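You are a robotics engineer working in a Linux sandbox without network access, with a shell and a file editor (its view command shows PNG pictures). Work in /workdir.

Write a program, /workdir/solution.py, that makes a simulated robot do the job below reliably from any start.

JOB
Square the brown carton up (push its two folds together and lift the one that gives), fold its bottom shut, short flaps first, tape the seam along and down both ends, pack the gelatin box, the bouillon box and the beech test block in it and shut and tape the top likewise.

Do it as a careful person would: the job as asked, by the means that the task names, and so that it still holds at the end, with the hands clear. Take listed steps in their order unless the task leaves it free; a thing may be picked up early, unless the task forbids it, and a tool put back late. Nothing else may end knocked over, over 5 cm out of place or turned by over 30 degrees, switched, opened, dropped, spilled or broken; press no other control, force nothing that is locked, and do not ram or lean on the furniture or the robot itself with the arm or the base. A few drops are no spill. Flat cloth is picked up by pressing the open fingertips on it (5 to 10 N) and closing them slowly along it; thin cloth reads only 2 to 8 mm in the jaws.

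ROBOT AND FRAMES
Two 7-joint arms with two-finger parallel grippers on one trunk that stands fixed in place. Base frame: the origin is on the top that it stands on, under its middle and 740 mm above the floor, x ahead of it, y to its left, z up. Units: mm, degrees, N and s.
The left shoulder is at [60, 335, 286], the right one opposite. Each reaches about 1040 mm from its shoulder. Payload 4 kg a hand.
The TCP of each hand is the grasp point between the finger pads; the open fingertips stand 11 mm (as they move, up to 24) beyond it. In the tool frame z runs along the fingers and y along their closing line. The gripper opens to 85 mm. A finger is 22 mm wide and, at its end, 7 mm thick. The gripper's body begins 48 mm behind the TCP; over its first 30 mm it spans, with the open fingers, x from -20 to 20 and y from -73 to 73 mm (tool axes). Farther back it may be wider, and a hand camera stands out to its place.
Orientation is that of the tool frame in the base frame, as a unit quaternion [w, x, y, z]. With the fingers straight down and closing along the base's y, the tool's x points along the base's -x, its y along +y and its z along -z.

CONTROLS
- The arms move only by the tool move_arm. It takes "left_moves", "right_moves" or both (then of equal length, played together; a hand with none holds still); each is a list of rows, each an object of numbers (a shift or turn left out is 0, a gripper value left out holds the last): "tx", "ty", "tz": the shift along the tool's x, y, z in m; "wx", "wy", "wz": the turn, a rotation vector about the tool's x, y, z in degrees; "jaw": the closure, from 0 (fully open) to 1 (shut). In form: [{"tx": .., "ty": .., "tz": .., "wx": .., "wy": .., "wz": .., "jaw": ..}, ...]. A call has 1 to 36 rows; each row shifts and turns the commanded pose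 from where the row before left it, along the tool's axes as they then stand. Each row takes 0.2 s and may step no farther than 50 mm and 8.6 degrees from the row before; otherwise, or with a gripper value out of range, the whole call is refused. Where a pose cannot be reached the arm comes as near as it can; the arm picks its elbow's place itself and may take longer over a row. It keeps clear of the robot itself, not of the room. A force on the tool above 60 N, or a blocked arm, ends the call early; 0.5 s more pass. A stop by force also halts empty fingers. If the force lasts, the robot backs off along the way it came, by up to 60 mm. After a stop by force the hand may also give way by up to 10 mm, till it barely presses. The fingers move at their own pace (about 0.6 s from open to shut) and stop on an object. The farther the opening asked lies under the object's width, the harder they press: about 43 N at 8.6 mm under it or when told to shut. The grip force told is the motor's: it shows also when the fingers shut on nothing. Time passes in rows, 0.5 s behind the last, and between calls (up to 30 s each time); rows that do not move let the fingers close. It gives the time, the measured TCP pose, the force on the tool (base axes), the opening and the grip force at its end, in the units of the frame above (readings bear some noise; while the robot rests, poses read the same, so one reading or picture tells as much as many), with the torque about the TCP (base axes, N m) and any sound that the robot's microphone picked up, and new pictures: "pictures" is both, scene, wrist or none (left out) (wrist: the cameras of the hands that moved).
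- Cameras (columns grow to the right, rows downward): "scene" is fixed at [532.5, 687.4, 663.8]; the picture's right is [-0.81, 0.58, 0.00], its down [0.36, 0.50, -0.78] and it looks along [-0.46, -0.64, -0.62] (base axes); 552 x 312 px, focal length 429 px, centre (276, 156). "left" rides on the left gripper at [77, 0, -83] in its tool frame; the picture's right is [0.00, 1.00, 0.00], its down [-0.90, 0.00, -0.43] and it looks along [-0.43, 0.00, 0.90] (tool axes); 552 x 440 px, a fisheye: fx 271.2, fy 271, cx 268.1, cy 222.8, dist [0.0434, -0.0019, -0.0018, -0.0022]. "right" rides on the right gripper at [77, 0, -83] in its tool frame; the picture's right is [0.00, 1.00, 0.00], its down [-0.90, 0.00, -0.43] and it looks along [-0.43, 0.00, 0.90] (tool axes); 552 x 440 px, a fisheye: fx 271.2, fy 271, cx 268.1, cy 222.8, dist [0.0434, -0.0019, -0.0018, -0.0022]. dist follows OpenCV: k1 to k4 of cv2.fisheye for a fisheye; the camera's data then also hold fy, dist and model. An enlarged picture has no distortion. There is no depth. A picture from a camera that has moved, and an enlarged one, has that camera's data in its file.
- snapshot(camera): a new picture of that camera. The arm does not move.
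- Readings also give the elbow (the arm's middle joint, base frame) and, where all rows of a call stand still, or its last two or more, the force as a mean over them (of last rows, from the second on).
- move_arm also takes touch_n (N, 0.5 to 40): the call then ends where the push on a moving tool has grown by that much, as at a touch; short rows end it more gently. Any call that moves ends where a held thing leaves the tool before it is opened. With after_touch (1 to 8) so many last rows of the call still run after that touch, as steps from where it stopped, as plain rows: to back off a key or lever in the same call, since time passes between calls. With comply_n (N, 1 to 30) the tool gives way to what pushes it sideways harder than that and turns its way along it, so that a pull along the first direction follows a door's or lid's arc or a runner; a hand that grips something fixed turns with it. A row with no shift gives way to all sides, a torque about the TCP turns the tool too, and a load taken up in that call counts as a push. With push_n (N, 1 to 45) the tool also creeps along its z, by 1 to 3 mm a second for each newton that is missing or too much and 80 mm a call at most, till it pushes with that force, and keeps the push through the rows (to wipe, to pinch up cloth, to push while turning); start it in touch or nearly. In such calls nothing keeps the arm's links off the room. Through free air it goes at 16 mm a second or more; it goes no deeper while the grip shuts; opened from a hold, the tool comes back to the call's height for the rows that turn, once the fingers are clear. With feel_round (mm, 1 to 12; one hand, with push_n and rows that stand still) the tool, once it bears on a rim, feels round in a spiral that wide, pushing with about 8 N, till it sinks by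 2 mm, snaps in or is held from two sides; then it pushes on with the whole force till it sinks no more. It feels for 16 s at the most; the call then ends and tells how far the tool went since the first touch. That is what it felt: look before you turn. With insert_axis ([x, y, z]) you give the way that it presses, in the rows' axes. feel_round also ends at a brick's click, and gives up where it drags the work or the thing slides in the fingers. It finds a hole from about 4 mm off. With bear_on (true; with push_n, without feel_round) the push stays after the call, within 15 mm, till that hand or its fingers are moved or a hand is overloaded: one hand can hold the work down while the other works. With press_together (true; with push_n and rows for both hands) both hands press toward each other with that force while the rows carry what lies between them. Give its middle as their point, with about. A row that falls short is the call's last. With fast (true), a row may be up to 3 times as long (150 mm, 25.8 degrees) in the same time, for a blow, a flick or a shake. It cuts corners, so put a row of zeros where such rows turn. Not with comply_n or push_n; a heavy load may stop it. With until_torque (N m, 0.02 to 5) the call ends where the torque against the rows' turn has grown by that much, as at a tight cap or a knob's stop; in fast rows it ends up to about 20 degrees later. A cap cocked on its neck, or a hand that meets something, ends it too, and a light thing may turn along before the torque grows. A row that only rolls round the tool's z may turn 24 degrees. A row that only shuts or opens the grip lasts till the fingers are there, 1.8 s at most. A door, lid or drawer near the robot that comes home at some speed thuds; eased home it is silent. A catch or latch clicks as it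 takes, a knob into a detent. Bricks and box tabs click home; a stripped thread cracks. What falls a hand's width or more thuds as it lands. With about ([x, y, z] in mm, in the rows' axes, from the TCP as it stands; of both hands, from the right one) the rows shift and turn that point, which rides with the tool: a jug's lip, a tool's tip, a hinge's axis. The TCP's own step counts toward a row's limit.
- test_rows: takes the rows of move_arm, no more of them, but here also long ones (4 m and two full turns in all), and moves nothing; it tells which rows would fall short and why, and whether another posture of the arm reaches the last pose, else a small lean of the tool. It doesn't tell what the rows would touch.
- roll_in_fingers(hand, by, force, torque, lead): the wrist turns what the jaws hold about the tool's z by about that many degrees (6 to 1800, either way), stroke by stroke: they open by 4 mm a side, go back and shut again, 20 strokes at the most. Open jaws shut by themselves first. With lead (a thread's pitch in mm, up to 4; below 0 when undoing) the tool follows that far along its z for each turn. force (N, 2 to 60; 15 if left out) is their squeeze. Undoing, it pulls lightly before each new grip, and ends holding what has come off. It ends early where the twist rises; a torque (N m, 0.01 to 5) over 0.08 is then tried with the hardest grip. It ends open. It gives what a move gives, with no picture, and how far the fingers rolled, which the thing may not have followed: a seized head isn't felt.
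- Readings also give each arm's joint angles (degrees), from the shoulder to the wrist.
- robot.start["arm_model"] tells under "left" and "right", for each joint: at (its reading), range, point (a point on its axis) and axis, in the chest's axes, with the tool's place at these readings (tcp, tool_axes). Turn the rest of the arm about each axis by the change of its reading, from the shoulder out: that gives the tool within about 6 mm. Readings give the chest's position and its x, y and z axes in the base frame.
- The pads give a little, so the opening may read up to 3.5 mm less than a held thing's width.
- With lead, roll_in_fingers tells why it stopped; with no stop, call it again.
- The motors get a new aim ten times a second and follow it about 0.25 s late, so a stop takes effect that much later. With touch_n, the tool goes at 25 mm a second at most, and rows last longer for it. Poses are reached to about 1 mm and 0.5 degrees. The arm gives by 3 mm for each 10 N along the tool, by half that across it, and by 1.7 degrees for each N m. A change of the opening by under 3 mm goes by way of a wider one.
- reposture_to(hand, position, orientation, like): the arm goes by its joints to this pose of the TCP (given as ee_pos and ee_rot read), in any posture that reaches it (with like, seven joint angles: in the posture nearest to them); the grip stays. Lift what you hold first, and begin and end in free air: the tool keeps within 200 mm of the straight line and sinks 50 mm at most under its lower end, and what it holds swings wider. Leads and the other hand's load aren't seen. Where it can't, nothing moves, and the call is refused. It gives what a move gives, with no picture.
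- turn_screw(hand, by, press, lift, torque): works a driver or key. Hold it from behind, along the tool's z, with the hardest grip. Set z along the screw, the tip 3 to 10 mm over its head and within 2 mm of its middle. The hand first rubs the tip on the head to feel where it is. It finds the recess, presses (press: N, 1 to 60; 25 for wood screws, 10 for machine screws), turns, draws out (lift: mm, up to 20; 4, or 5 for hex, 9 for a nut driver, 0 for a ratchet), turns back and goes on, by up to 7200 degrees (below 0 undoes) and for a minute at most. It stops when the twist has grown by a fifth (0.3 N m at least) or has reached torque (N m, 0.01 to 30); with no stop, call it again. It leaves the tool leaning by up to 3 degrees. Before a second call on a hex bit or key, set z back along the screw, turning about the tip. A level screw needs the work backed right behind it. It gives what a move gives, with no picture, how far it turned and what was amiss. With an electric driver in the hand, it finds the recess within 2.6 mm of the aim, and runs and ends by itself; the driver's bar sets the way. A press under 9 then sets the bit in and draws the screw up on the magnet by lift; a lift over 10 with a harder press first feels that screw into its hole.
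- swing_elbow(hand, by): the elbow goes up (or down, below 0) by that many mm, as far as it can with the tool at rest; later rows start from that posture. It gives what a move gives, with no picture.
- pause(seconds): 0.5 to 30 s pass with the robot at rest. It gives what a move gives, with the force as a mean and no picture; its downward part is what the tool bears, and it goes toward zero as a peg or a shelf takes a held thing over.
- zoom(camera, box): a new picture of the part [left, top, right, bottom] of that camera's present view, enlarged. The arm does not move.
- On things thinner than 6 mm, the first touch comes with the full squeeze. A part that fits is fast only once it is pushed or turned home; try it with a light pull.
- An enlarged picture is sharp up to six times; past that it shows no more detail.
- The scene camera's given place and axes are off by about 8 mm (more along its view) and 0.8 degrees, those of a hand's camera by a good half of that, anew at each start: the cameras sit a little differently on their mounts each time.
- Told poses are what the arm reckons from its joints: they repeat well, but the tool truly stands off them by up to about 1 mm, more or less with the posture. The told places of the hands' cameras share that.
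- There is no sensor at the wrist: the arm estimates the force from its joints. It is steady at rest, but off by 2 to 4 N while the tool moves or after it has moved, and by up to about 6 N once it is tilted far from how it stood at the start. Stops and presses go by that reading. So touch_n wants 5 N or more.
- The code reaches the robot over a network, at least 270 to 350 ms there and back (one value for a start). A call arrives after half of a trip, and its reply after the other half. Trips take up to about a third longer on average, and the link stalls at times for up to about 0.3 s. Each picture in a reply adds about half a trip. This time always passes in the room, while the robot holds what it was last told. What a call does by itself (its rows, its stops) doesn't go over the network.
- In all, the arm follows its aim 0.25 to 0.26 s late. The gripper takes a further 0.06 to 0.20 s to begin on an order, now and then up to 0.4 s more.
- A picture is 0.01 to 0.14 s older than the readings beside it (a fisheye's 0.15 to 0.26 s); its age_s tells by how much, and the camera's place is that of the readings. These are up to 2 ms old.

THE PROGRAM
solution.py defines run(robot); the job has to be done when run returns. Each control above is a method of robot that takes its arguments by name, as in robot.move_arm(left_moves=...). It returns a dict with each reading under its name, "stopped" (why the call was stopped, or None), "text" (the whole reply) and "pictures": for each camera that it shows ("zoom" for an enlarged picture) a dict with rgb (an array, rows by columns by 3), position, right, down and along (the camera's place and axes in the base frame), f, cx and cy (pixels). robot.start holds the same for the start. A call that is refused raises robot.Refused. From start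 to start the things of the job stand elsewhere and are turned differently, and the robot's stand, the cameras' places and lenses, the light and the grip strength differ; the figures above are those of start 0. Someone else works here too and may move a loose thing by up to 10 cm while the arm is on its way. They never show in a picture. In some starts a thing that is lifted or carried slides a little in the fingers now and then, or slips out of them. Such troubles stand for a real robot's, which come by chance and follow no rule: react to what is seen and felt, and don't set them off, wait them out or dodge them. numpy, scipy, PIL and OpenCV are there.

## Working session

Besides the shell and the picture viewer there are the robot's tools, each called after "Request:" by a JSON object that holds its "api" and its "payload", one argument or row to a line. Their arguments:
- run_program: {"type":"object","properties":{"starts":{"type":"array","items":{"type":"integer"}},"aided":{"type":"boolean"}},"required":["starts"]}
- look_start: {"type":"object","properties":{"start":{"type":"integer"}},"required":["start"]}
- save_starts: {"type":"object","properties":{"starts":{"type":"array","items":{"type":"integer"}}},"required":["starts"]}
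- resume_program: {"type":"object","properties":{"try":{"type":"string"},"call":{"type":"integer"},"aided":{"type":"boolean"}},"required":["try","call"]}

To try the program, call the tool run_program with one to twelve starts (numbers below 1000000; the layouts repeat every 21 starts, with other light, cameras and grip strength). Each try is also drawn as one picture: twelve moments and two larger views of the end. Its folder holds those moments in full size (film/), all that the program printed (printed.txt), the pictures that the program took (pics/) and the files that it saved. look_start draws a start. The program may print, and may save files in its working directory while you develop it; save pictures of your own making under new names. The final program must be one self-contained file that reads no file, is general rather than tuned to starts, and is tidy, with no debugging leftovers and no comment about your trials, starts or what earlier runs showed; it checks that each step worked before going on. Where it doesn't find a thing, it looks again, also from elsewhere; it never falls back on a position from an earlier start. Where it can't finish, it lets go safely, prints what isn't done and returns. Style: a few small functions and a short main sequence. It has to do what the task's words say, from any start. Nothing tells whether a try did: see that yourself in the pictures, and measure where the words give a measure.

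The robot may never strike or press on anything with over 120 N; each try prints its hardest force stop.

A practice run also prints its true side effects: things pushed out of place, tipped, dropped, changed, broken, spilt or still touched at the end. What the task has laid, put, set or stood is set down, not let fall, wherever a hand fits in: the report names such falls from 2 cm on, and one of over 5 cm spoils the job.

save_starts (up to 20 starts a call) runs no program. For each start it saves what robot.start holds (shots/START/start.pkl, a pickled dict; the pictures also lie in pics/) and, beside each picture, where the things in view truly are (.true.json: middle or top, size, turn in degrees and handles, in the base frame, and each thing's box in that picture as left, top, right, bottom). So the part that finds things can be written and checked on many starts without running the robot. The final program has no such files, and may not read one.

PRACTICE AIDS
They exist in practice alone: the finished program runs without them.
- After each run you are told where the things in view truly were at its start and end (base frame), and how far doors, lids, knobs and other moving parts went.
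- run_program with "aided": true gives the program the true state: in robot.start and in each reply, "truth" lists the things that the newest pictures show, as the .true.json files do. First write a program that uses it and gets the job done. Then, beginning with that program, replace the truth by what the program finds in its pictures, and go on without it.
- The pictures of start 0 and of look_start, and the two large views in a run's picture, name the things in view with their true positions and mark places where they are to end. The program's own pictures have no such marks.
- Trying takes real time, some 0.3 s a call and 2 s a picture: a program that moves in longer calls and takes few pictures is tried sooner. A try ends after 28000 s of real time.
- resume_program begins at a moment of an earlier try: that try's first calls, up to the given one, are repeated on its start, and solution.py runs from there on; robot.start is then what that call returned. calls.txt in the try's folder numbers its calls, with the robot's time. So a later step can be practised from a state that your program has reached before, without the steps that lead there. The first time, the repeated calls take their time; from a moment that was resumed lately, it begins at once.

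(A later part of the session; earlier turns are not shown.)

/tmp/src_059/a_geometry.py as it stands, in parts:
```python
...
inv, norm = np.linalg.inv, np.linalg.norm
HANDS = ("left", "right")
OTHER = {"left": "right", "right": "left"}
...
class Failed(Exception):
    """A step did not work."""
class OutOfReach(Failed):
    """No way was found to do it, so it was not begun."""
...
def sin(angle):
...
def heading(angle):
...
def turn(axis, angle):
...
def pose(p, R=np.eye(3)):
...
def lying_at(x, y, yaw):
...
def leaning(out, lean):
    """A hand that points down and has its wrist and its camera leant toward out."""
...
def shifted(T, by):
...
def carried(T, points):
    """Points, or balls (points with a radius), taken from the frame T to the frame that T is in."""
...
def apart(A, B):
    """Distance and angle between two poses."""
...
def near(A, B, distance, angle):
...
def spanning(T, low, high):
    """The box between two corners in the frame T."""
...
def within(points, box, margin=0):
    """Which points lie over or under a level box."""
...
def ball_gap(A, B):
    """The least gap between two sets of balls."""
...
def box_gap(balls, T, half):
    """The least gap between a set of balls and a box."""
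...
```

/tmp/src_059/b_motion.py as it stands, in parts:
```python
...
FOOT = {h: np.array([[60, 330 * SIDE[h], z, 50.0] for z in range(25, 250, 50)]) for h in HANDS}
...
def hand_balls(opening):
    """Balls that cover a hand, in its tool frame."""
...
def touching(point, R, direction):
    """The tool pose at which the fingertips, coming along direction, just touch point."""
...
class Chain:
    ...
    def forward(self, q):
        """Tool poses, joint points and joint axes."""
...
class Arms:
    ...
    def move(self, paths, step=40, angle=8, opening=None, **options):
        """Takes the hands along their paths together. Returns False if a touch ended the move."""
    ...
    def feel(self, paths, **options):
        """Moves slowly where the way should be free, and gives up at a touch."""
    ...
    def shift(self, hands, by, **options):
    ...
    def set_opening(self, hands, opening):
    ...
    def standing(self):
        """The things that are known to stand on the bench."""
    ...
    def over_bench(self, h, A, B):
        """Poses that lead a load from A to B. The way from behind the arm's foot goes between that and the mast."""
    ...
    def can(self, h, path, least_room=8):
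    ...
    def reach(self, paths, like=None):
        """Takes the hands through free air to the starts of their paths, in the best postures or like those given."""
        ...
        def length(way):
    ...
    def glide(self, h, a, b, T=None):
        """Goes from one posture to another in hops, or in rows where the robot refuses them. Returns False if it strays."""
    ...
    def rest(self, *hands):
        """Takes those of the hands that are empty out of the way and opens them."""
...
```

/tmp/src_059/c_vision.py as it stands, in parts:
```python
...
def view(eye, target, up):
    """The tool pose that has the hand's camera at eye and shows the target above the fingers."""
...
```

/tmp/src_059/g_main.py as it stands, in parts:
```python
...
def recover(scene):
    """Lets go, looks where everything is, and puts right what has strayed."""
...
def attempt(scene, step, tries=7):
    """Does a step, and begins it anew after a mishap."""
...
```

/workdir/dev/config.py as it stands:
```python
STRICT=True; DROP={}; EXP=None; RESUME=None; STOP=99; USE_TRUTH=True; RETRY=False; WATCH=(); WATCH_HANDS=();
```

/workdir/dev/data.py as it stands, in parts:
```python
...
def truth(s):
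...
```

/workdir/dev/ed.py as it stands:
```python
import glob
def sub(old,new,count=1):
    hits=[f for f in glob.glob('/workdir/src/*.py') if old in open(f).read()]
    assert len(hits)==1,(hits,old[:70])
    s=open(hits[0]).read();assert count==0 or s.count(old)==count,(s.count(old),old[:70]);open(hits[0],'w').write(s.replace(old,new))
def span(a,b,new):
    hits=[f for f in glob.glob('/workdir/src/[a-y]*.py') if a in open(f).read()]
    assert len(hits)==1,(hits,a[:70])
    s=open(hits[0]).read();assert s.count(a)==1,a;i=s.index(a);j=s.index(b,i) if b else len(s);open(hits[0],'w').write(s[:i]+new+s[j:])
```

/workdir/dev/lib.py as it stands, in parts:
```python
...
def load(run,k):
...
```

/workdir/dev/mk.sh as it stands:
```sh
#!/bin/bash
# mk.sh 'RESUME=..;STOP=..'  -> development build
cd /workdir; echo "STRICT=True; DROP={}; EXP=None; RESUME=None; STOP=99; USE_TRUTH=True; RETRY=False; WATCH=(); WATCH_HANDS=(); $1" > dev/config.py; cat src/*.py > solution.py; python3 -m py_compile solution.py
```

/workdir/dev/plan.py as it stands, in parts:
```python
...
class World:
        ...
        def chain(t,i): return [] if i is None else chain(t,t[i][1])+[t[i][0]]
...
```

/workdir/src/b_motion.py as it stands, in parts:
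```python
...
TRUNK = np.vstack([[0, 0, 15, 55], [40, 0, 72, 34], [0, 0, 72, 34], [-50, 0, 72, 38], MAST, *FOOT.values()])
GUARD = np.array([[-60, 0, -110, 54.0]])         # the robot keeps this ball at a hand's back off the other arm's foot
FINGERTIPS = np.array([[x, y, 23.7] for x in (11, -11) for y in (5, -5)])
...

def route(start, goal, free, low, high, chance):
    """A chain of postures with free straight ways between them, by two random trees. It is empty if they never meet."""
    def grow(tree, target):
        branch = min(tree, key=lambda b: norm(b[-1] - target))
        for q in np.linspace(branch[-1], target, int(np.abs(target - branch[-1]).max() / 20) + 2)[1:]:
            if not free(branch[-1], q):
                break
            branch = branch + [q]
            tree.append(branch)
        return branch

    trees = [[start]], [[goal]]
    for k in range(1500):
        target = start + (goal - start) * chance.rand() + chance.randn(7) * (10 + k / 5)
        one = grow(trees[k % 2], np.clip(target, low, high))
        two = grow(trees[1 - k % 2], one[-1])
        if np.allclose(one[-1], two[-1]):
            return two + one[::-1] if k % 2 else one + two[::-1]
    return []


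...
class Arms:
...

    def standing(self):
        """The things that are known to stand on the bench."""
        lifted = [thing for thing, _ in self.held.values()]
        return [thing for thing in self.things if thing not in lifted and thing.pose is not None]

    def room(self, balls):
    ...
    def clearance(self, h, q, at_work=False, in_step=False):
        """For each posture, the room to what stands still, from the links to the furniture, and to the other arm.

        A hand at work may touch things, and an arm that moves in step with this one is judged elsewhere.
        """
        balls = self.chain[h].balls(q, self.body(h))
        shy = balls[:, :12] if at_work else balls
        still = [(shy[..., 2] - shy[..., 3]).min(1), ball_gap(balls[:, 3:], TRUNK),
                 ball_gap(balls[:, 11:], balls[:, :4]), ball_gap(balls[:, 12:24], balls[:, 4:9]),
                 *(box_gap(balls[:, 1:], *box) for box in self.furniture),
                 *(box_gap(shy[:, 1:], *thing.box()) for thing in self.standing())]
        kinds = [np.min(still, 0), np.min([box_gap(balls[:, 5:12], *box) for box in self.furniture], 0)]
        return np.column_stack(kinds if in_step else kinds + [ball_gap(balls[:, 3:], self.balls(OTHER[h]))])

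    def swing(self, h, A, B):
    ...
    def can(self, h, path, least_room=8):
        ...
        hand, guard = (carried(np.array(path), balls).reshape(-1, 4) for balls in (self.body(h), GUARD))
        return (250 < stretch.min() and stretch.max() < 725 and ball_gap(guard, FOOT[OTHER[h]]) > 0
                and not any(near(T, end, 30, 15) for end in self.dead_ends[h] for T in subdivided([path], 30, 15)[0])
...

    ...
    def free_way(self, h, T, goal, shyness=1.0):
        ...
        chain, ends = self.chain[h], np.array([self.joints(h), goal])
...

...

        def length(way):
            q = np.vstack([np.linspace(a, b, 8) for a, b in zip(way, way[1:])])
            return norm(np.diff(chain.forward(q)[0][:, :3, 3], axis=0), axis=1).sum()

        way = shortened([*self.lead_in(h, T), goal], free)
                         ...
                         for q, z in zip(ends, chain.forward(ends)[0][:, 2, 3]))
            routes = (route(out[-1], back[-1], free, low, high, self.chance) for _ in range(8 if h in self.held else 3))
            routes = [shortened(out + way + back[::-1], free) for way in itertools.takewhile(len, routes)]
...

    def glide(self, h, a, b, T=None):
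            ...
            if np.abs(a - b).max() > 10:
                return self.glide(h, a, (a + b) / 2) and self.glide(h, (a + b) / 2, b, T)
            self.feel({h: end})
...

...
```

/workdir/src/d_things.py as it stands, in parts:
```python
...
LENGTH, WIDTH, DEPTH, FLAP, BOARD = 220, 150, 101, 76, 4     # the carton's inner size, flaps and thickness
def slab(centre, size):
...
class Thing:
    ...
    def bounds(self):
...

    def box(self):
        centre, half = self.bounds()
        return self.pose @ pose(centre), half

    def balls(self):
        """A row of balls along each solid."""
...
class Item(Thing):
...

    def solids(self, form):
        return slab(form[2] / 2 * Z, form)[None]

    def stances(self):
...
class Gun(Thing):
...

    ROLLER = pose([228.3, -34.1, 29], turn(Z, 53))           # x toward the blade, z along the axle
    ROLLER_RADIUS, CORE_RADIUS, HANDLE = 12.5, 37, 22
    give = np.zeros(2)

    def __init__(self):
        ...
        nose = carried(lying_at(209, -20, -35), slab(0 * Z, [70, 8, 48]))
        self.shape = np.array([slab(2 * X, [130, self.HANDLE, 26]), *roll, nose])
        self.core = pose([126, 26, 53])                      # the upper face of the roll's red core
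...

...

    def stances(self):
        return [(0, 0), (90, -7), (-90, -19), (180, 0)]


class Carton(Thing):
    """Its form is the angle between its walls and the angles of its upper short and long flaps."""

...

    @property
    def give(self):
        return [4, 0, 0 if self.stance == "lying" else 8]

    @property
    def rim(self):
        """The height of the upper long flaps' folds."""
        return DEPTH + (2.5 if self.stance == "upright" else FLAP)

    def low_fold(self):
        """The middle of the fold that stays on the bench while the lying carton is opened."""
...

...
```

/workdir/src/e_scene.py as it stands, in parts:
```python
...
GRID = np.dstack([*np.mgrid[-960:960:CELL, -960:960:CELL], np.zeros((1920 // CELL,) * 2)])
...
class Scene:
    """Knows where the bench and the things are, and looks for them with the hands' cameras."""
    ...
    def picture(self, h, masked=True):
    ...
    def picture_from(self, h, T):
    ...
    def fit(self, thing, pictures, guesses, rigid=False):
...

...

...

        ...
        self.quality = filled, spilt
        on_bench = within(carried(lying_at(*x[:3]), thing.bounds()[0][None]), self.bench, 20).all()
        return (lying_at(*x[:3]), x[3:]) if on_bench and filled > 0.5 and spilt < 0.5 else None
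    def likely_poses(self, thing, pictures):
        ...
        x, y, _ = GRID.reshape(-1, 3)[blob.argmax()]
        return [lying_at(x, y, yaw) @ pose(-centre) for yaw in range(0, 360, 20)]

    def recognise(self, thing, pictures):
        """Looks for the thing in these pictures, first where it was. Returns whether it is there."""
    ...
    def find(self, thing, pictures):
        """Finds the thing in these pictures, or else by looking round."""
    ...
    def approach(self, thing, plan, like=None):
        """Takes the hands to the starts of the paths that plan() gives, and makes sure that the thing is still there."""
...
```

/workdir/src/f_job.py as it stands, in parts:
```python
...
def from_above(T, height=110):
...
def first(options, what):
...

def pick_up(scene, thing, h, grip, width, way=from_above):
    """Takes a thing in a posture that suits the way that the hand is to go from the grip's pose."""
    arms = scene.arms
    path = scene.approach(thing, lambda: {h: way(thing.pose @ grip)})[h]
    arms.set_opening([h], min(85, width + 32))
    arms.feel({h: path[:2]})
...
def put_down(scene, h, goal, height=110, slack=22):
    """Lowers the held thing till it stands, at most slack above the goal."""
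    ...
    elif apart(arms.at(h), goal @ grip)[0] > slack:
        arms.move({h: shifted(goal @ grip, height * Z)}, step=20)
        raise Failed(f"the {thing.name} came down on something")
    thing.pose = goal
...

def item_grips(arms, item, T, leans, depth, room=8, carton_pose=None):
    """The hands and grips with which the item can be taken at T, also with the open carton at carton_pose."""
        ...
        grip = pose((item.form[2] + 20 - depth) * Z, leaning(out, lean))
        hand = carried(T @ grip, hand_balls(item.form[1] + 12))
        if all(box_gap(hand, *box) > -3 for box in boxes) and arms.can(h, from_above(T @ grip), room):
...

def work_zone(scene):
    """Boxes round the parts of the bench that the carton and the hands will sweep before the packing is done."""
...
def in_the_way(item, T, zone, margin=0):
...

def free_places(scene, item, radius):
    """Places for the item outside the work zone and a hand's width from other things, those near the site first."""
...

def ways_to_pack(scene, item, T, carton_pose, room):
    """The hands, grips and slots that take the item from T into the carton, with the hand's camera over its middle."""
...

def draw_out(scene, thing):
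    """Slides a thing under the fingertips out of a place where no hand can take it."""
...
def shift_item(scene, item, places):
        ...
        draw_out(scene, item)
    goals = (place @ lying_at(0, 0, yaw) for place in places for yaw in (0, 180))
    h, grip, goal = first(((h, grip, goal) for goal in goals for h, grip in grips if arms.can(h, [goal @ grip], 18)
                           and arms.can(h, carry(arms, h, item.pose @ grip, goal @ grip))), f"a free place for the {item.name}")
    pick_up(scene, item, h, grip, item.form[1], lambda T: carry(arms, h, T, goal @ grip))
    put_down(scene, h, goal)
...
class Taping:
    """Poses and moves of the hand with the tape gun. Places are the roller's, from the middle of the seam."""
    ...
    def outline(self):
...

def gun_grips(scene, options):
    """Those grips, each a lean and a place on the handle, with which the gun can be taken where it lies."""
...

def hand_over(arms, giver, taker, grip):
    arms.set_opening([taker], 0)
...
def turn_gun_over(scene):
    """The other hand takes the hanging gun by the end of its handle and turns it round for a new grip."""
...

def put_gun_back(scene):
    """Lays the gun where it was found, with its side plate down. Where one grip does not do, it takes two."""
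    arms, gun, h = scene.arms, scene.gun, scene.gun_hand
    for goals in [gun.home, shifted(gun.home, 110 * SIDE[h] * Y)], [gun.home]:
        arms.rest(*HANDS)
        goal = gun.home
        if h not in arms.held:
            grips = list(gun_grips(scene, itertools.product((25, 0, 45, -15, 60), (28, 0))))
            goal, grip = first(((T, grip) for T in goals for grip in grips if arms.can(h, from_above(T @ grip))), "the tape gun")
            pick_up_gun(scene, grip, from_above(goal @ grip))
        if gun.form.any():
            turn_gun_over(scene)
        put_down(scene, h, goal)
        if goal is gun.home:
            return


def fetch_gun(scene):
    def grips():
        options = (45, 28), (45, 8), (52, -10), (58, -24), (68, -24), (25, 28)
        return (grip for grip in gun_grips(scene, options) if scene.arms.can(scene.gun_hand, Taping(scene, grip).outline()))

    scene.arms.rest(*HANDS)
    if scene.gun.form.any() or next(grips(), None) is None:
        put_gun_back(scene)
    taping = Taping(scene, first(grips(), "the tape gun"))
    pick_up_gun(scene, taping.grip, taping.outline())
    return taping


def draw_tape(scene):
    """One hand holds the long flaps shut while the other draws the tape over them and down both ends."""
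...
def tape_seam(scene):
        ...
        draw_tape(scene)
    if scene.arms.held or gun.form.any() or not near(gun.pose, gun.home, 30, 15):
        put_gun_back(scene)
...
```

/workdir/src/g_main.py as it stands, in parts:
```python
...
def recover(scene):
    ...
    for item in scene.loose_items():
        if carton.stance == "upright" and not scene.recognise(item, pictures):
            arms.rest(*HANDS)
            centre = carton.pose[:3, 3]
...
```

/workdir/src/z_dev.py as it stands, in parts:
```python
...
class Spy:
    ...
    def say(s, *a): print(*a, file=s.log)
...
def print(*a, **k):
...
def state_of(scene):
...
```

View /workdir/runs/059_start56/film.png

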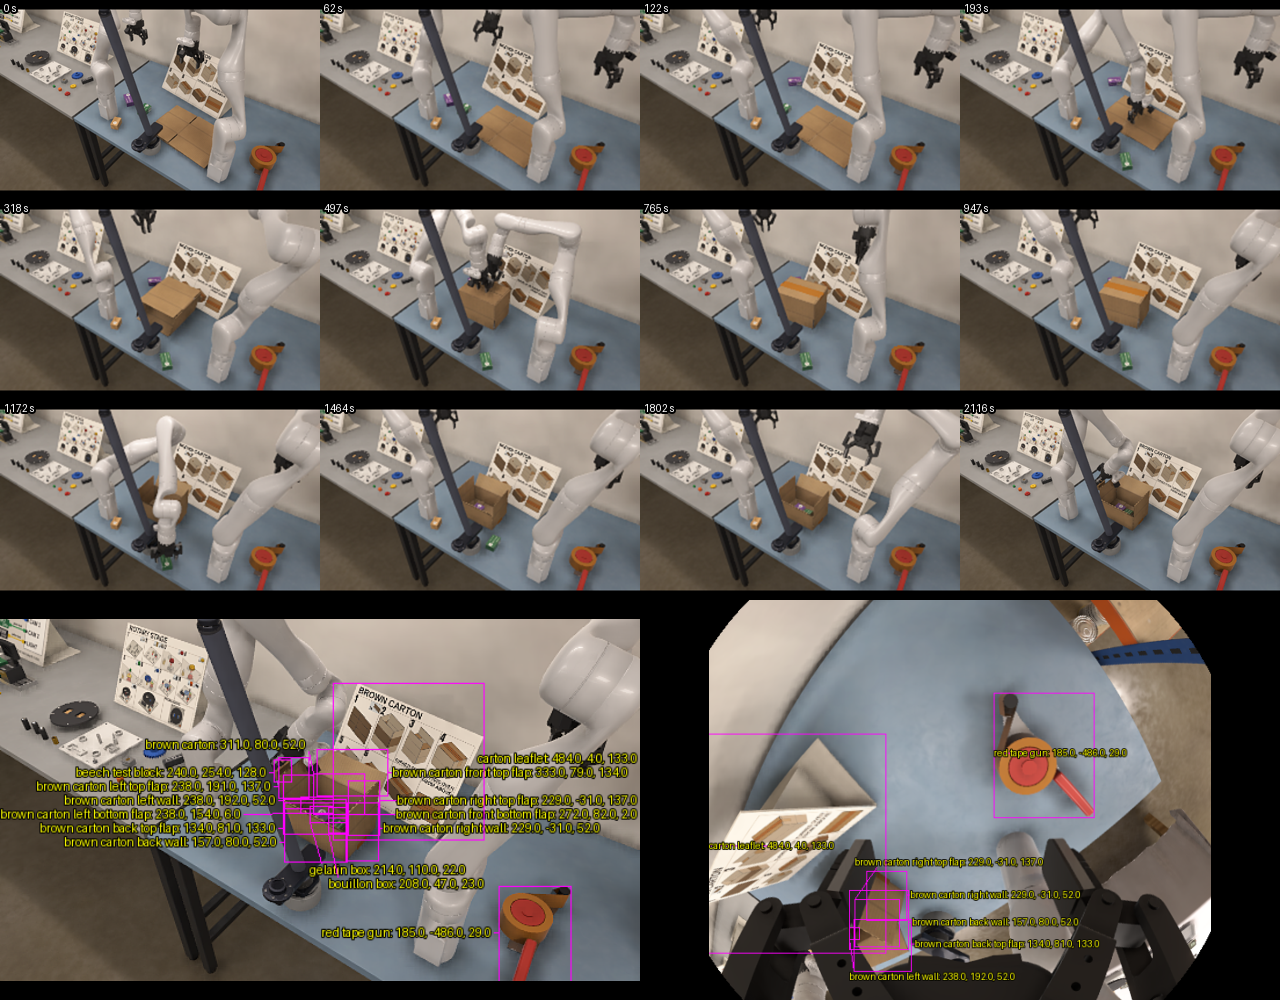

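```bash
cd /workdir; python3 - <<'E'
import sys; sys.path.insert(0,'dev')
from ed import *
# things
sub('''    def box(self):
        centre, half = self.bounds()''','''    def middle(self):
        """The place on the bench under its bulk, in its own frame."""
        return self.solids(self.form).mean((0, 1)) * [1, 1, 0]

    def top(self):
        return carried(self.pose, self.middle()[None])[0] + self.solids(self.form)[:2, :, 2].max() * Z

    def box(self):
        centre, half = self.bounds()''')
sub('''    def solids(self, form):
        return slab(form[2] / 2 * Z, form)[None]
''','''    @property
    def width(self):
        return self.form[1]

    def solids(self, form):
        return slab(form[2] / 2 * Z, form)[None]
''')
sub('''    ROLLER_RADIUS, CORE_RADIUS, HANDLE = 12.5, 37, 22
    give = np.zeros(2)''','''    ROLLER_RADIUS, CORE_RADIUS = 12.5, 37
    give, width = np.zeros(2), 22''')
sub("[130, self.HANDLE, 26]","[130, self.width, 26]")
sub('''        return [(0, 0), (90, -7), (-90, -19), (180, 0)]
''','''        return [(0, 0), (90, -7), (-90, -19), (180, 0)]

    def is_home(self):
        return near(self.pose, self.home, 30, 15)
''')
# scene
sub("return [lying_at(x, y, yaw) @ pose(-centre) for yaw in range(0, 360, 20)]","return [lying_at(x, y, yaw) @ pose(-thing.middle()) for yaw in range(0, 360, 20)]")
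sub("thing.bounds()[0][None]), self.bench, 20).all()","thing.middle()[None]), self.bench, 120 if thing.fell else 20).all()")
# motion
sub('''        return np.column_stack(kinds if in_step else kinds + [ball_gap(balls[:, 3:], self.balls(OTHER[h]))])
''','''        other = self.balls(OTHER[h])
        other[:7, 3] += 22 * at_work                            # the robot keeps well away from an upper arm
        return np.column_stack(kinds if in_step else kinds + [ball_gap(balls[:, 3:], other)])
''')
sub('''    def standing(self):
        """The things that are known to stand on the bench."""
        lifted = [thing for thing, _ in self.held.values()]
        return [thing for thing in self.things if thing not in lifted and thing.pose is not None]
''','''    def standing(self, but=None):
        """The things that are known to stand on the bench."""
        left_out = [but, *(thing for thing, _ in self.held.values())]
        return [thing for thing in self.things if thing not in left_out and thing.pose is not None]

    def gap_to_things(self, balls, but):
        return min(box_gap(balls.reshape(-1, 4), *thing.box()) for thing in self.standing(but))
''')
sub('''        def length(way):
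            q = np.vstack([np.linspace(a, b, 8) for a, b in zip(way, way[1:])])
            return norm(np.diff(chain.forward(q)[0][:, :3, 3], axis=0), axis=1).sum()
''','''        def length(way):
            q = np.vstack([np.linspace(a, b, 8) for a, b in zip(way, way[1:])])
            return norm(np.diff(chain.forward(q)[0][:, :3, 3], axis=0), axis=1).sum() + 15 * sum(map(awkwardness, way))
''')
sub("range(8 if h in self.held else 3))","range(8 if h in self.held else 6))")
sub('''def route(start, goal''','''def awkwardness(q):
    """Grows as the elbow sinks and the wrist straightens. The robot tends to swap such a posture for another."""
    return max(0, abs(q[1]) - 30) * np.interp(abs(q[5]), [25, 55], [4, 1])


def route(start, goal''')
sub('''                return self.glide(h, a, (a + b) / 2) and self.glide(h, (a + b) / 2, b, T)''','''                stop = min((a + share * (b - a) for share in (0.5, 0.35, 0.65)), key=lambda q: max(awkwardness(q), 25))
                return self.glide(h, a, stop) and self.glide(h, stop, b, T)''')
# job
sub("def pick_up(scene, thing, h, grip, width, way=from_above):","def pick_up(scene, thing, h, grip, way):")
sub('''    arms = scene.arms
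    path = scene.approach(thing, lambda: {h: way(thing.pose @ grip)})[h]
''','''    arms, width = scene.arms, thing.width
    path = scene.approach(thing, lambda: {h: way(thing.pose @ grip)})[h]
''')
sub("h, grip, item.form[1], lambda","h, grip, lambda",2)
sub('''        arms.move({h: shifted(goal @ grip, height * Z)}, step=20)
        raise''','''        arms.dead_ends[h].append(arms.aim[h])
        arms.move({h: shifted(goal @ grip, height * Z)}, step=20)
        raise''')
span("def item_grips(","def work_zone(",'''def can_take(arms, h, thing, T, grip, room=8):
    """Whether the hand can come down on the thing at T, clear of the other things."""
    return arms.gap_to_things(carried(T @ grip, hand_balls(thing.width + 12)), thing) > -3 and arms.can(h, from_above(T @ grip), room)


def item_grips(arms, item, T, leans, depth, room, carton_pose=None):
    """The hands and grips with which the item can be taken at T, also with the open carton at carton_pose."""
    for lean, h, out in itertools.product(leans, HANDS[::1 if T[1, 3] > 0 else -1], (X, -X)):
        grip = pose((item.form[2] + 20 - depth) * Z, leaning(out, lean))
        hand = carried(T @ grip, hand_balls(item.width + 12))
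        if carton_pose is None or box_gap(hand, *spanning(carton_pose, [-114, -121, 0], [114, 121, 180])) > min(room, 15) - 6:
            if can_take(arms, h, item, T, grip, room):
                yield h, grip


''')
span("def free_places(","def ways_to_pack(",'''def free_places(scene, thing, radius, yaws=range(0, 180, 45)):
    """Places for the thing outside the work zone and a hand's width from other things, those near the site first."""
    zone = work_zone(scene) + [(T, half + [25, 40, 0]) for T, half in (other.box() for other in scene.arms.standing(thing))]
    spots = GRID[::2, ::2][(scene.open_bench & (norm(GRID - scene.site[:3, 3], axis=2) < radius))[::2, ::2]]
    spots = spots[within(spots, scene.bench, -80 if thing is scene.gun else -36) & ~np.any([within(spots, box, 25) for box in zone], 0)]
    for p, yaw in itertools.product(sorted(spots, key=lambda p: norm(p - scene.site[:3, 3])), yaws):
        T = lying_at(*p[:2], yaw) @ pose(-thing.middle())
        if not in_the_way(thing, T, zone, 5) and scene.arms.room(carried(T, thing.balls())) > 10:
            yield T


''')
span("def draw_out(","    goals = (place @",'''def begin_stroke(scene, thing, way, shifts):
    """Takes shut fingers to the start of way(R, shift), for the first shift that a hand can make. Returns hand and path."""
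    arms = scene.arms
    arms.set_opening(HANDS, 0)
    for by, lean, h, angle in itertools.product(shifts, (0, 25, 45), HANDS[::1 if thing.pose[1, 3] > 0 else -1], range(0, 360, 45)):
        path = partial(way, leaning(heading(angle), lean), by)
        if arms.gap_to_things(carried(np.array(path()), hand_balls(0)), thing) > 0 and arms.can(h, path()):
            return h, scene.approach(thing, lambda: {h: path()})[h]
    raise OutOfReach(f"no arm can reach the {thing.name}")


def end_stroke(scene, thing, h, by):
    scene.arms.shift([h], 110 * Z)
    thing.pose = shifted(thing.pose, by)
    scene.find(thing, [scene.picture(h)])
    scene.arms.rest(*HANDS)


def draw_out(scene, thing):
    """Slides a thing under the fingertips out of a place where no hand can take it."""
    arms = scene.arms

    def gain(by):
        places = [carried(shifted(thing.pose, share * by), thing.balls()) for share in (0.3, 0.6, 1)]
        room = sum(min(arms.room(balls), arms.gap_to_things(balls, thing), 80) for balls in places)
        return room - norm(thing.top() + by - scene.site[:3, 3]) / 3 + 500 * within(thing.top()[None] + by, scene.bench, -50).all()

    def way(R, by):
        T = touching(thing.top(), R, -Z)
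        return from_above(T) + from_above(shifted(T, by))[::-1]

    h, path = begin_stroke(scene, thing, way, sorted(70 * heading(np.arange(0, 360, 30)[:, None]), key=gain)[:-5:-1])
    by = (path[2] - path[1])[:3, 3]
    arms.feel({h: shifted(path[1], 15 * Z)})
    arms.move({h: shifted(path[1], -10 * Z)}, step=3, touch_n=6)
    arms.move({h: [shifted(arms.aim[h], shift - 4 * Z) for shift in (0, by)]}, step=8)
    end_stroke(scene, thing, h, by)


def grips_in_reach(scene, thing, grips):
    """What grips() gives once the thing has been drawn out far enough for a grip."""
    for _ in range(3):
        if found := list(grips()):
            return found
        draw_out(scene, thing)
    return list(grips())


def shift_item(scene, item, places):
    """Takes the item to the first of the places that a hand can carry it to."""
    arms = scene.arms
    arms.rest(*HANDS)
    grips = list(item_grips(arms, item, item.pose, (0, 20, -20, 35), 20, 8))
    grips = grips or grips_in_reach(scene, item, lambda: item_grips(arms, item, item.pose, (0, 10, -10, 25, -25, 40), 16, 3))
''')
sub("hand_balls(item.form[1] + 12)","hand_balls(item.width + 12)",0) if False else None
span("def gun_grips(","def hand_over(",'''def on_handle(lean, x, out=X):
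    """A grip on the gun's handle, with the hand's camera toward out and the wrist leant the other way."""
    return pose([x, 0, 31], leaning(out, -lean))


def pick_up_gun(scene, h, grip, work):
    """Takes the gun, if possible in a posture that the arm can keep on its way to the work's path and along it."""
    arms, down = scene.arms, from_above(scene.gun.pose @ grip)
    onward = arms.over_bench(h, down[0], work[0]) + work
    if not arms.can(h, down + onward, 0):
        onward = []
    pick_up(scene, scene.gun, h, grip, lambda T: from_above(T) + onward)


def tip_gun_over(scene):
    """Pushes the gun off the rim of its roll and onto its side plate."""
    gun = scene.gun

    def way(R, by):
        start, end = (touching(gun.top() + shift, R, -Z) for shift in (-by - 34 * Z, by + 4 * Z))
        return from_above(start) + from_above(end)[::-1]

    toward_plate = 55 * sin(gun.form[0]) * gun.pose[:3, 1]
    h, path = begin_stroke(scene, gun, way, [toward_plate])
    scene.arms.feel({h: path[:3]})
    gun.form = np.zeros(2)
    end_stroke(scene, gun, h, toward_plate)


def take_stray_gun(scene):
    """Takes the gun with a grip that leads home, or else to a place with such a grip. Returns the hand and its goal."""
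    arms, gun, hands = scene.arms, scene.gun, (scene.gun_hand, OTHER[scene.gun_hand])
    if abs(gun.form[0]) == 90:
        tip_gun_over(scene)
    options = [on_handle(lean, x, out) for out, leans in ((X, (25, 0, 45, -20, 60)), (-X, (0, -30, 20))) for x in (28, -15) for lean in leans]
    grips = grips_in_reach(scene, gun, lambda: ((h, grip) for h in hands for grip in options if can_take(arms, h, gun, gun.pose, grip)))
    homeward = [grip for grip in options if can_take(arms, hands[0], gun, gun.home, grip)]
    relays = (T for T in free_places(scene, gun, 950, range(0, 360, 45))
              if any(can_take(arms, hands[0], gun, T, grip, 20) for grip in homeward))
    goal, h, grip = first(((T, h, grip) for T in itertools.chain([gun.home], relays) for h, grip in grips
                           if can_take(arms, h, gun, T, grip)), "the tape gun")
    pick_up_gun(scene, h, grip, from_above(goal @ grip))
    return h, goal


''')
span("def put_gun_back(","def draw_tape(",'''def put_gun_back(scene):
    """Lays the gun where it was found, with its side plate down. Where one grip does not do, it takes more."""
    arms, gun = scene.arms, scene.gun
    for _ in range(4):
        arms.rest(*HANDS)
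        h, goal = (scene.gun_hand, gun.home) if arms.held else take_stray_gun(scene)
        if gun.is_home() and gun.form.any():
            turn_gun_over(scene)
        put_down(scene, h, goal)
        scene.find(gun, [scene.picture(h)])
        if gun.is_home() and not gun.form.any():
            return
    raise Failed("the tape gun does not lie where it was found")


def fetch_gun(scene):
    arms, gun, h = scene.arms, scene.gun, scene.gun_hand

    def grips():
        options = itertools.starmap(on_handle, [(45, 28), (45, 8), (52, -10), (58, -24), (68, -24), (25, 28)])
        return (grip for grip in options if can_take(arms, h, gun, gun.pose, grip) and arms.can(h, Taping(scene, grip).outline()))

    arms.rest(*HANDS)
    if gun.form.any() or next(grips(), None) is None:
        put_gun_back(scene)
    taping = Taping(scene, first(grips(), "the tape gun"))
    pick_up_gun(scene, h, taping.grip, taping.outline())
    return taping


''')
sub("or not near(gun.pose, gun.home, 30, 15):","or not gun.is_home():")
E
cat dev/mm.sh; dev/mk.sh ''; sed -n '60,100p' dev/dry2.py
```

```text
#!/bin/bash
# mm.sh : reads lines "RUN FROM TO [python]" and runs marg.py on each
cd /workdir; export OMP_NUM_THREADS=1
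xargs -d '\n' -P2 -I{} bash -c 'set -f; o=$(timeout 500 python3 dev/marg.py $0 2>&1 | grep -v -e WHY -e prefix -e "trunk other" | tr "\n" " "); echo "$o"' {} | sed -E 's/ +/ /g; s/reached 18 call [0-9]+ clock//; s/sc.site=lying_at//; s/real [0-9]+//'
def reach(s,paths):
    try: return _reach(s,paths)
    except Failed:
      for h,path in paths.items():
        path=subdivided([path],40,10)[0]
        ch=s.chain[h];seeds=np.random.RandomState(1).uniform(ch.low,ch.high,(200,7))*0.8;runs=ch.follow(path,seeds)
        print('WHY',h,'runs',len(runs),'stretch',norm(np.array(path)[:,:3]@[0,0,-310,1]-ch.points[1],axis=1).round()[::max(1,len(path)//10)])
        if not len(runs): print('   prefix',[(k,len(ch.follow(path[:k],seeds))) for k in range(1,len(path)+1,max(1,len(path)//8))])
        else:
            res=[]
            for r in runs:
                B=ch.balls(r,s.body(h));res.append([ball_gap(B[:,3:],TRUNK).min(),ball_gap(B[:,3:],s.balls(OTHER[h])).min(),ball_gap(B[:,11:],B[:,:4]).min(),ball_gap(B[:,12:24],B[:,4:9]).min(),*[box_gap(B[:,1:],*b).min() for b in s.furniture],min(box_gap(B[:,1:12],*b).min() for b in [t.box() for t in s.standing()]),(B[:,:12,2]-B[:,:12,3]).min()])
            print('   trunk other self self2 furn*5 things table',np.round(max(res,key=min)))
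      raise
Arms.best_postures=reach
if __name__=='__main__':
  if sys.argv[1]=='survey':
    for k in sys.argv[2:]:
        st=pickle.load(open(f'/workdir/shots/{k}/start.pkl','rb'));spy=Spy(Dry(st,st));arms=Arms(spy);t0=time.time()
        arms.furniture = [(pose(out * (reach + 1000)), np.array([1000, 1000, height])) for out, reach, height in
                          ((X, 610, 2000), (-X, 90, 2000), (Y, 700, 2000), (-Y, 700, 2000), (X, 380, 280))]
        arms.move({h: shifted(arms.aim[h], (400 - arms.aim[h][2, 3]) * Z) for h in HANDS})
        for h in sorted(HANDS, key=lambda h: SIDE[h] * arms.aim[h][1, 3]):
            arms.rest(OTHER[h])
            for T in survey_views(h): arms.reach(h,[T])
        print(k,spy.n,arms.reply['clock'],time.time()-t0)
  else:
    for d in sorted(glob.glob('/workdir/runs/'+sys.argv[1])):
        k=int(sys.argv[2]);st=pickle.load(open(d+f'/state{k:02d}.pkl','rb'));print(d,end=' ')
        run(Dry(st['start'],st['reply']),(d.split('/')[-1],k),int(sys.argv[3]) if len(sys.argv)>3 else 99)
        print(*[l[:170] for l in open('/tmp/log.txt') if '!!!!' in l][:4],end='')
```

```bash
cd /workdir; python3 - <<'E'
import sys; sys.path.insert(0,'dev')
from ed import *
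sub("> min(room, 15) - 6:","> min(room, 22) - 6:")
sub('''        if carton.stance == "upright" and not scene.recognise(item, pictures):
''','''        if carton.stance == "upright" and (not scene.recognise(item, pictures) or carton.surrounds(item)):
''')
sub('''    def low_fold(self):''','''    def surrounds(self, thing):
        return within(thing.top()[None], (self.pose, np.array([LENGTH, WIDTH]) / 2)).all()

    def low_fold(self):''')
E
dev/mk.sh ''; printf '%s\n' "059_start42 1 18" "059_start50 1 18" "059_start56 1 18" "059_start44 1 18" "059_start49 1 18" "059_start48 1 18" | dev/mm.sh
```

```text
start50 FAILED 4 bring the carton within reach OutOfReach('no arm can reach the flat carton') reached 4 call 85 clock 207  [2bou r0 z142 16s] 
start56  1039  5push.r:r-1F4@11 6squa.l:j4r22 10pick.r:r-1F4@12 [10tap r45 z458 42s] 11roll.r:r-2tap@11 [14bou l0 z257 13s] 15pick.r:r-9T@6 16bend.l:j4r36 16bend.r:r4F4@23 [17tap r45 z383 31s] 
start42  1061  [1gel l20 z140 16s] [10tap l45 z452 20s] [14bou r0 z275 11s] [17tap l45 z411 24s] near7hl-tap:-2 
start49 FAILED 4 bring the carton within reach OutOfReach('no arm can reach the flat carton') reached 4 call 79 clock 204  2pick.r:r6T@9 [2bou r0 z142 13s] 
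start48  1066  [10tap l45 z400 19s] [14bou l0 z256 17s] [15bee r0 z267 14s] [17tap l45 z376 20s] near7hl-tap:-1 
start44  1099  [1gel l20 z140 14s] [2bou l20 z142 12s] 6squa.l:j4r22 10pick.r:j1r30 [10tap r58 z450 41s] [15bee r10 z265 15s] 16bend.l:j4r40 17pick.r:j1r30 [17tap r58 z377 52s] 
```

```bash
cd /workdir; for r in 49 50 31 43; do sed -n '/STEP 4/,/STEP 5/p' runs/059_start$r/log.txt | grep -E "hop" | head -8 | sed -E 's/ +/ /g; s/t=[0-9]+//' | cut -c1-90 | tr '\n' ' '; echo; done > /tmp/h.txt; python3 - <<'E'
import sys; sys.path.insert(0,'dev')
exec(open('dev/lib.py').read())
sc=load('059_start49',4); a=sc.arms
# smallest gaps to the other upper arm over all hops that the robot made
R=[]
for f in sorted(glob.glob('runs/05[89]*/log.txt')):
    last={};step=0
    for l in open(f):
        if l.startswith('STEP'): step=l.split()[1]
        m=re.search(r'hop ([lr])\[.*?\] q=\[(.*?)\] off=(\d+)(.*)',l)
        if not m:
            for c,h in (('l','left'),('r','right')):
                if re.search(rf' {c}\[',l) and not re.search(rf' {c}\[ ?3[45]\d\.',l): last.pop(h,None)
            continue
        h={'l':'left','r':'right'}[m[1]]; last[h]=a.chain[h].balls(np.array([m[2].split()],float),hand_balls(0))[0]
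        if OTHER[h] in last:
            B,O=last[h][3:],last[OTHER[h]][:7]; D=norm(B[:,None,:3]-O[None,:,:3],axis=2)-B[:,None,3]-O[None,:,3]; i,j=np.unravel_index(D.argmin(),D.shape); R.append((round(D.min()),int(i+3),int(j),f[5:-8],step))
print(*sorted(R)[:16],sep='\n')
E
```

```text
(15, 19, 0, '058_start24', '2')
(17, 23, 0, '058_start51', '4')
(18, 11, 3, '059_start46', '4')
(20, 14, 0, '058_start24', '4')
(21, 14, 0, '059_start31', '4')
(21, 24, 0, '058_start31', '1')
(22, 11, 3, '059_start49', '1')
(22, 14, 0, '058_start34', '4')
(23, 11, 3, '059_start38', '1')
(23, 14, 0, '059_start38', '4')
(23, 14, 0, '059_start47', '4')
(23, 14, 0, '059_start49', '4')
(23, 26, 1, '058_start31', '1')
(24, 11, 3, '059_start38', '1')
(24, 14, 0, '059_start45', '4')
(24, 26, 1, '058_start31', '1')
```

```bash
cd /workdir; python3 - <<'E'
import sys; sys.path.insert(0,'dev')
from ed import *
sub('''        other = self.balls(OTHER[h])
        other[:7, 3] += 22 * at_work                            # the robot keeps well away from an upper arm
        return np.column_stack(kinds if in_step else kinds + [ball_gap(balls[:, 3:], other)])
''','''        return np.column_stack(kinds if in_step else kinds + [ball_gap(balls[:, 3:], self.balls(OTHER[h]))])
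''')
sub("ball_gap(guard, FOOT[OTHER[h]]) > 0","ball_gap(guard, other) > 0")
sub('''        return (250 < stretch.min()''','''        other = np.vstack([FOOT[OTHER[h]], self.balls(OTHER[h])[:7]])
        return (250 < stretch.min()''')
sub("off the other arm's foot","off the other arm")
sub("thing) > 0 and arms.can(h, path()):","thing) > 0 and arms.can(h, path(), 16):")
E
cat > dev/gunx.py <<'E'
import traceback
def safely(name, f):
    spy.say('EXP', name)
    try: attempt(scene, f, 3); spy.say('EXP OK', name); print('ok', name)
    except Exception as e: spy.say(traceback.format_exc(limit=-3)); print('BAD', name, repr(e)[:100])
def tell():
    scene.picture_from(scene.gun_hand, view(scene.gun.top() + 400 * Z, scene.gun.top(), X)) if False else None
    v = spy.truth.get('red tape gun'); spy.say('GUNTRUE', v['centre'], v['yaw'], v['tilt'], v['n'])
safely('survey', Scene.survey)
pickle.dump(state_of(scene), open('state01.pkl', 'wb'))
import builtins
G = attempt.__globals__; G['set_aside'] = lambda *a, **k: None
gun, h = scene.gun, scene.gun_hand
rs = np.random.RandomState(int(abs(robot.start['left_ee_pos'][0]) * 10 + abs(carton.pose[0, 3]) * 100))
def edge(scene):
    arms.rest(*HANDS); roll = rs.choice([-85, 85])
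    grip = first((g for g in (on_handle(l, 28) for l in (25, 0, 45)) if can_take(arms, h, gun, gun.pose, g)), 'gun')
    Ts = (P @ pose((62 if r > 0 else 78) * Z, turn(Y, -7 if r > 0 else -19) @ turn(X, r)) @ pose(-29 * Z) @ grip for r in (roll, -roll)
          for P in itertools.chain([gun.home], sorted(free_places(scene, gun, 950, range(0, 360, 45)), key=lambda P: apart(P, gun.home)[0])[:400:3]))
    T = first((T for T in Ts if arms.can(h, from_above(T) + [T @ pose(-50 * Z)]) and arms.gap_to_things(carried(T, hand_balls(40)), gun) > 5 and (carried(T, hand_balls(40)) @ [0, 0, 1, -1]).min() > 5), 'edge pose')
    pick_up_gun(scene, h, grip, from_above(T)); arms.reach({h: from_above(T) + [T @ pose(-50 * Z)]}); arms.feel({h: T})
    try: arms.set_opening([h], 70)
    except Failed: pass
def put(scene):
    recover(scene); put_gun_back(scene)
def flip(scene):
    arms.rest(*HANDS); take_stray_gun(scene); turn_gun_over(scene); put_down(scene, h, gun.home); gun.form = np.zeros(2); gun.fell = True
def items(scene):
    for item in scene.items[::2]: arms.rest(*HANDS); draw_out(scene, item)
def drag(scene):
    arms.rest(*HANDS); draw_out(scene, gun); put_gun_back(scene)
k = rs.randint(2)
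for name, f in ([('items', items), ('edge', edge), ('put', put)], [('drag', drag), ('flip', flip), ('put', put)])[k]:
    safely(name, f); tell()
E
dev/mk.sh ''; printf '%s\n' "059_start50 1 18" "059_start49 1 18" | dev/mm.sh; dev/mk.sh "USE_TRUTH=False;RETRY=3;EXP='gunx'"
```

```text
start49  1084  2pick.r:r6T@9 [2bou r0 z142 13s] [10tap l45 z441 38s] 14pick.r:r-1T@9 [14bou r0 z278 10s] [17tap l45 z387 33s] near6hr-bee:5 near11cr-bee:-1 
start50  1146  [2bou r0 z142 16s] [10tap l45 z436 36s] [13gel l10 z315 14s] 14pick.r:r-1T@9 [17tap l45 z385 32s] near6hr-bee:5 near11cr-bee:-1 
```

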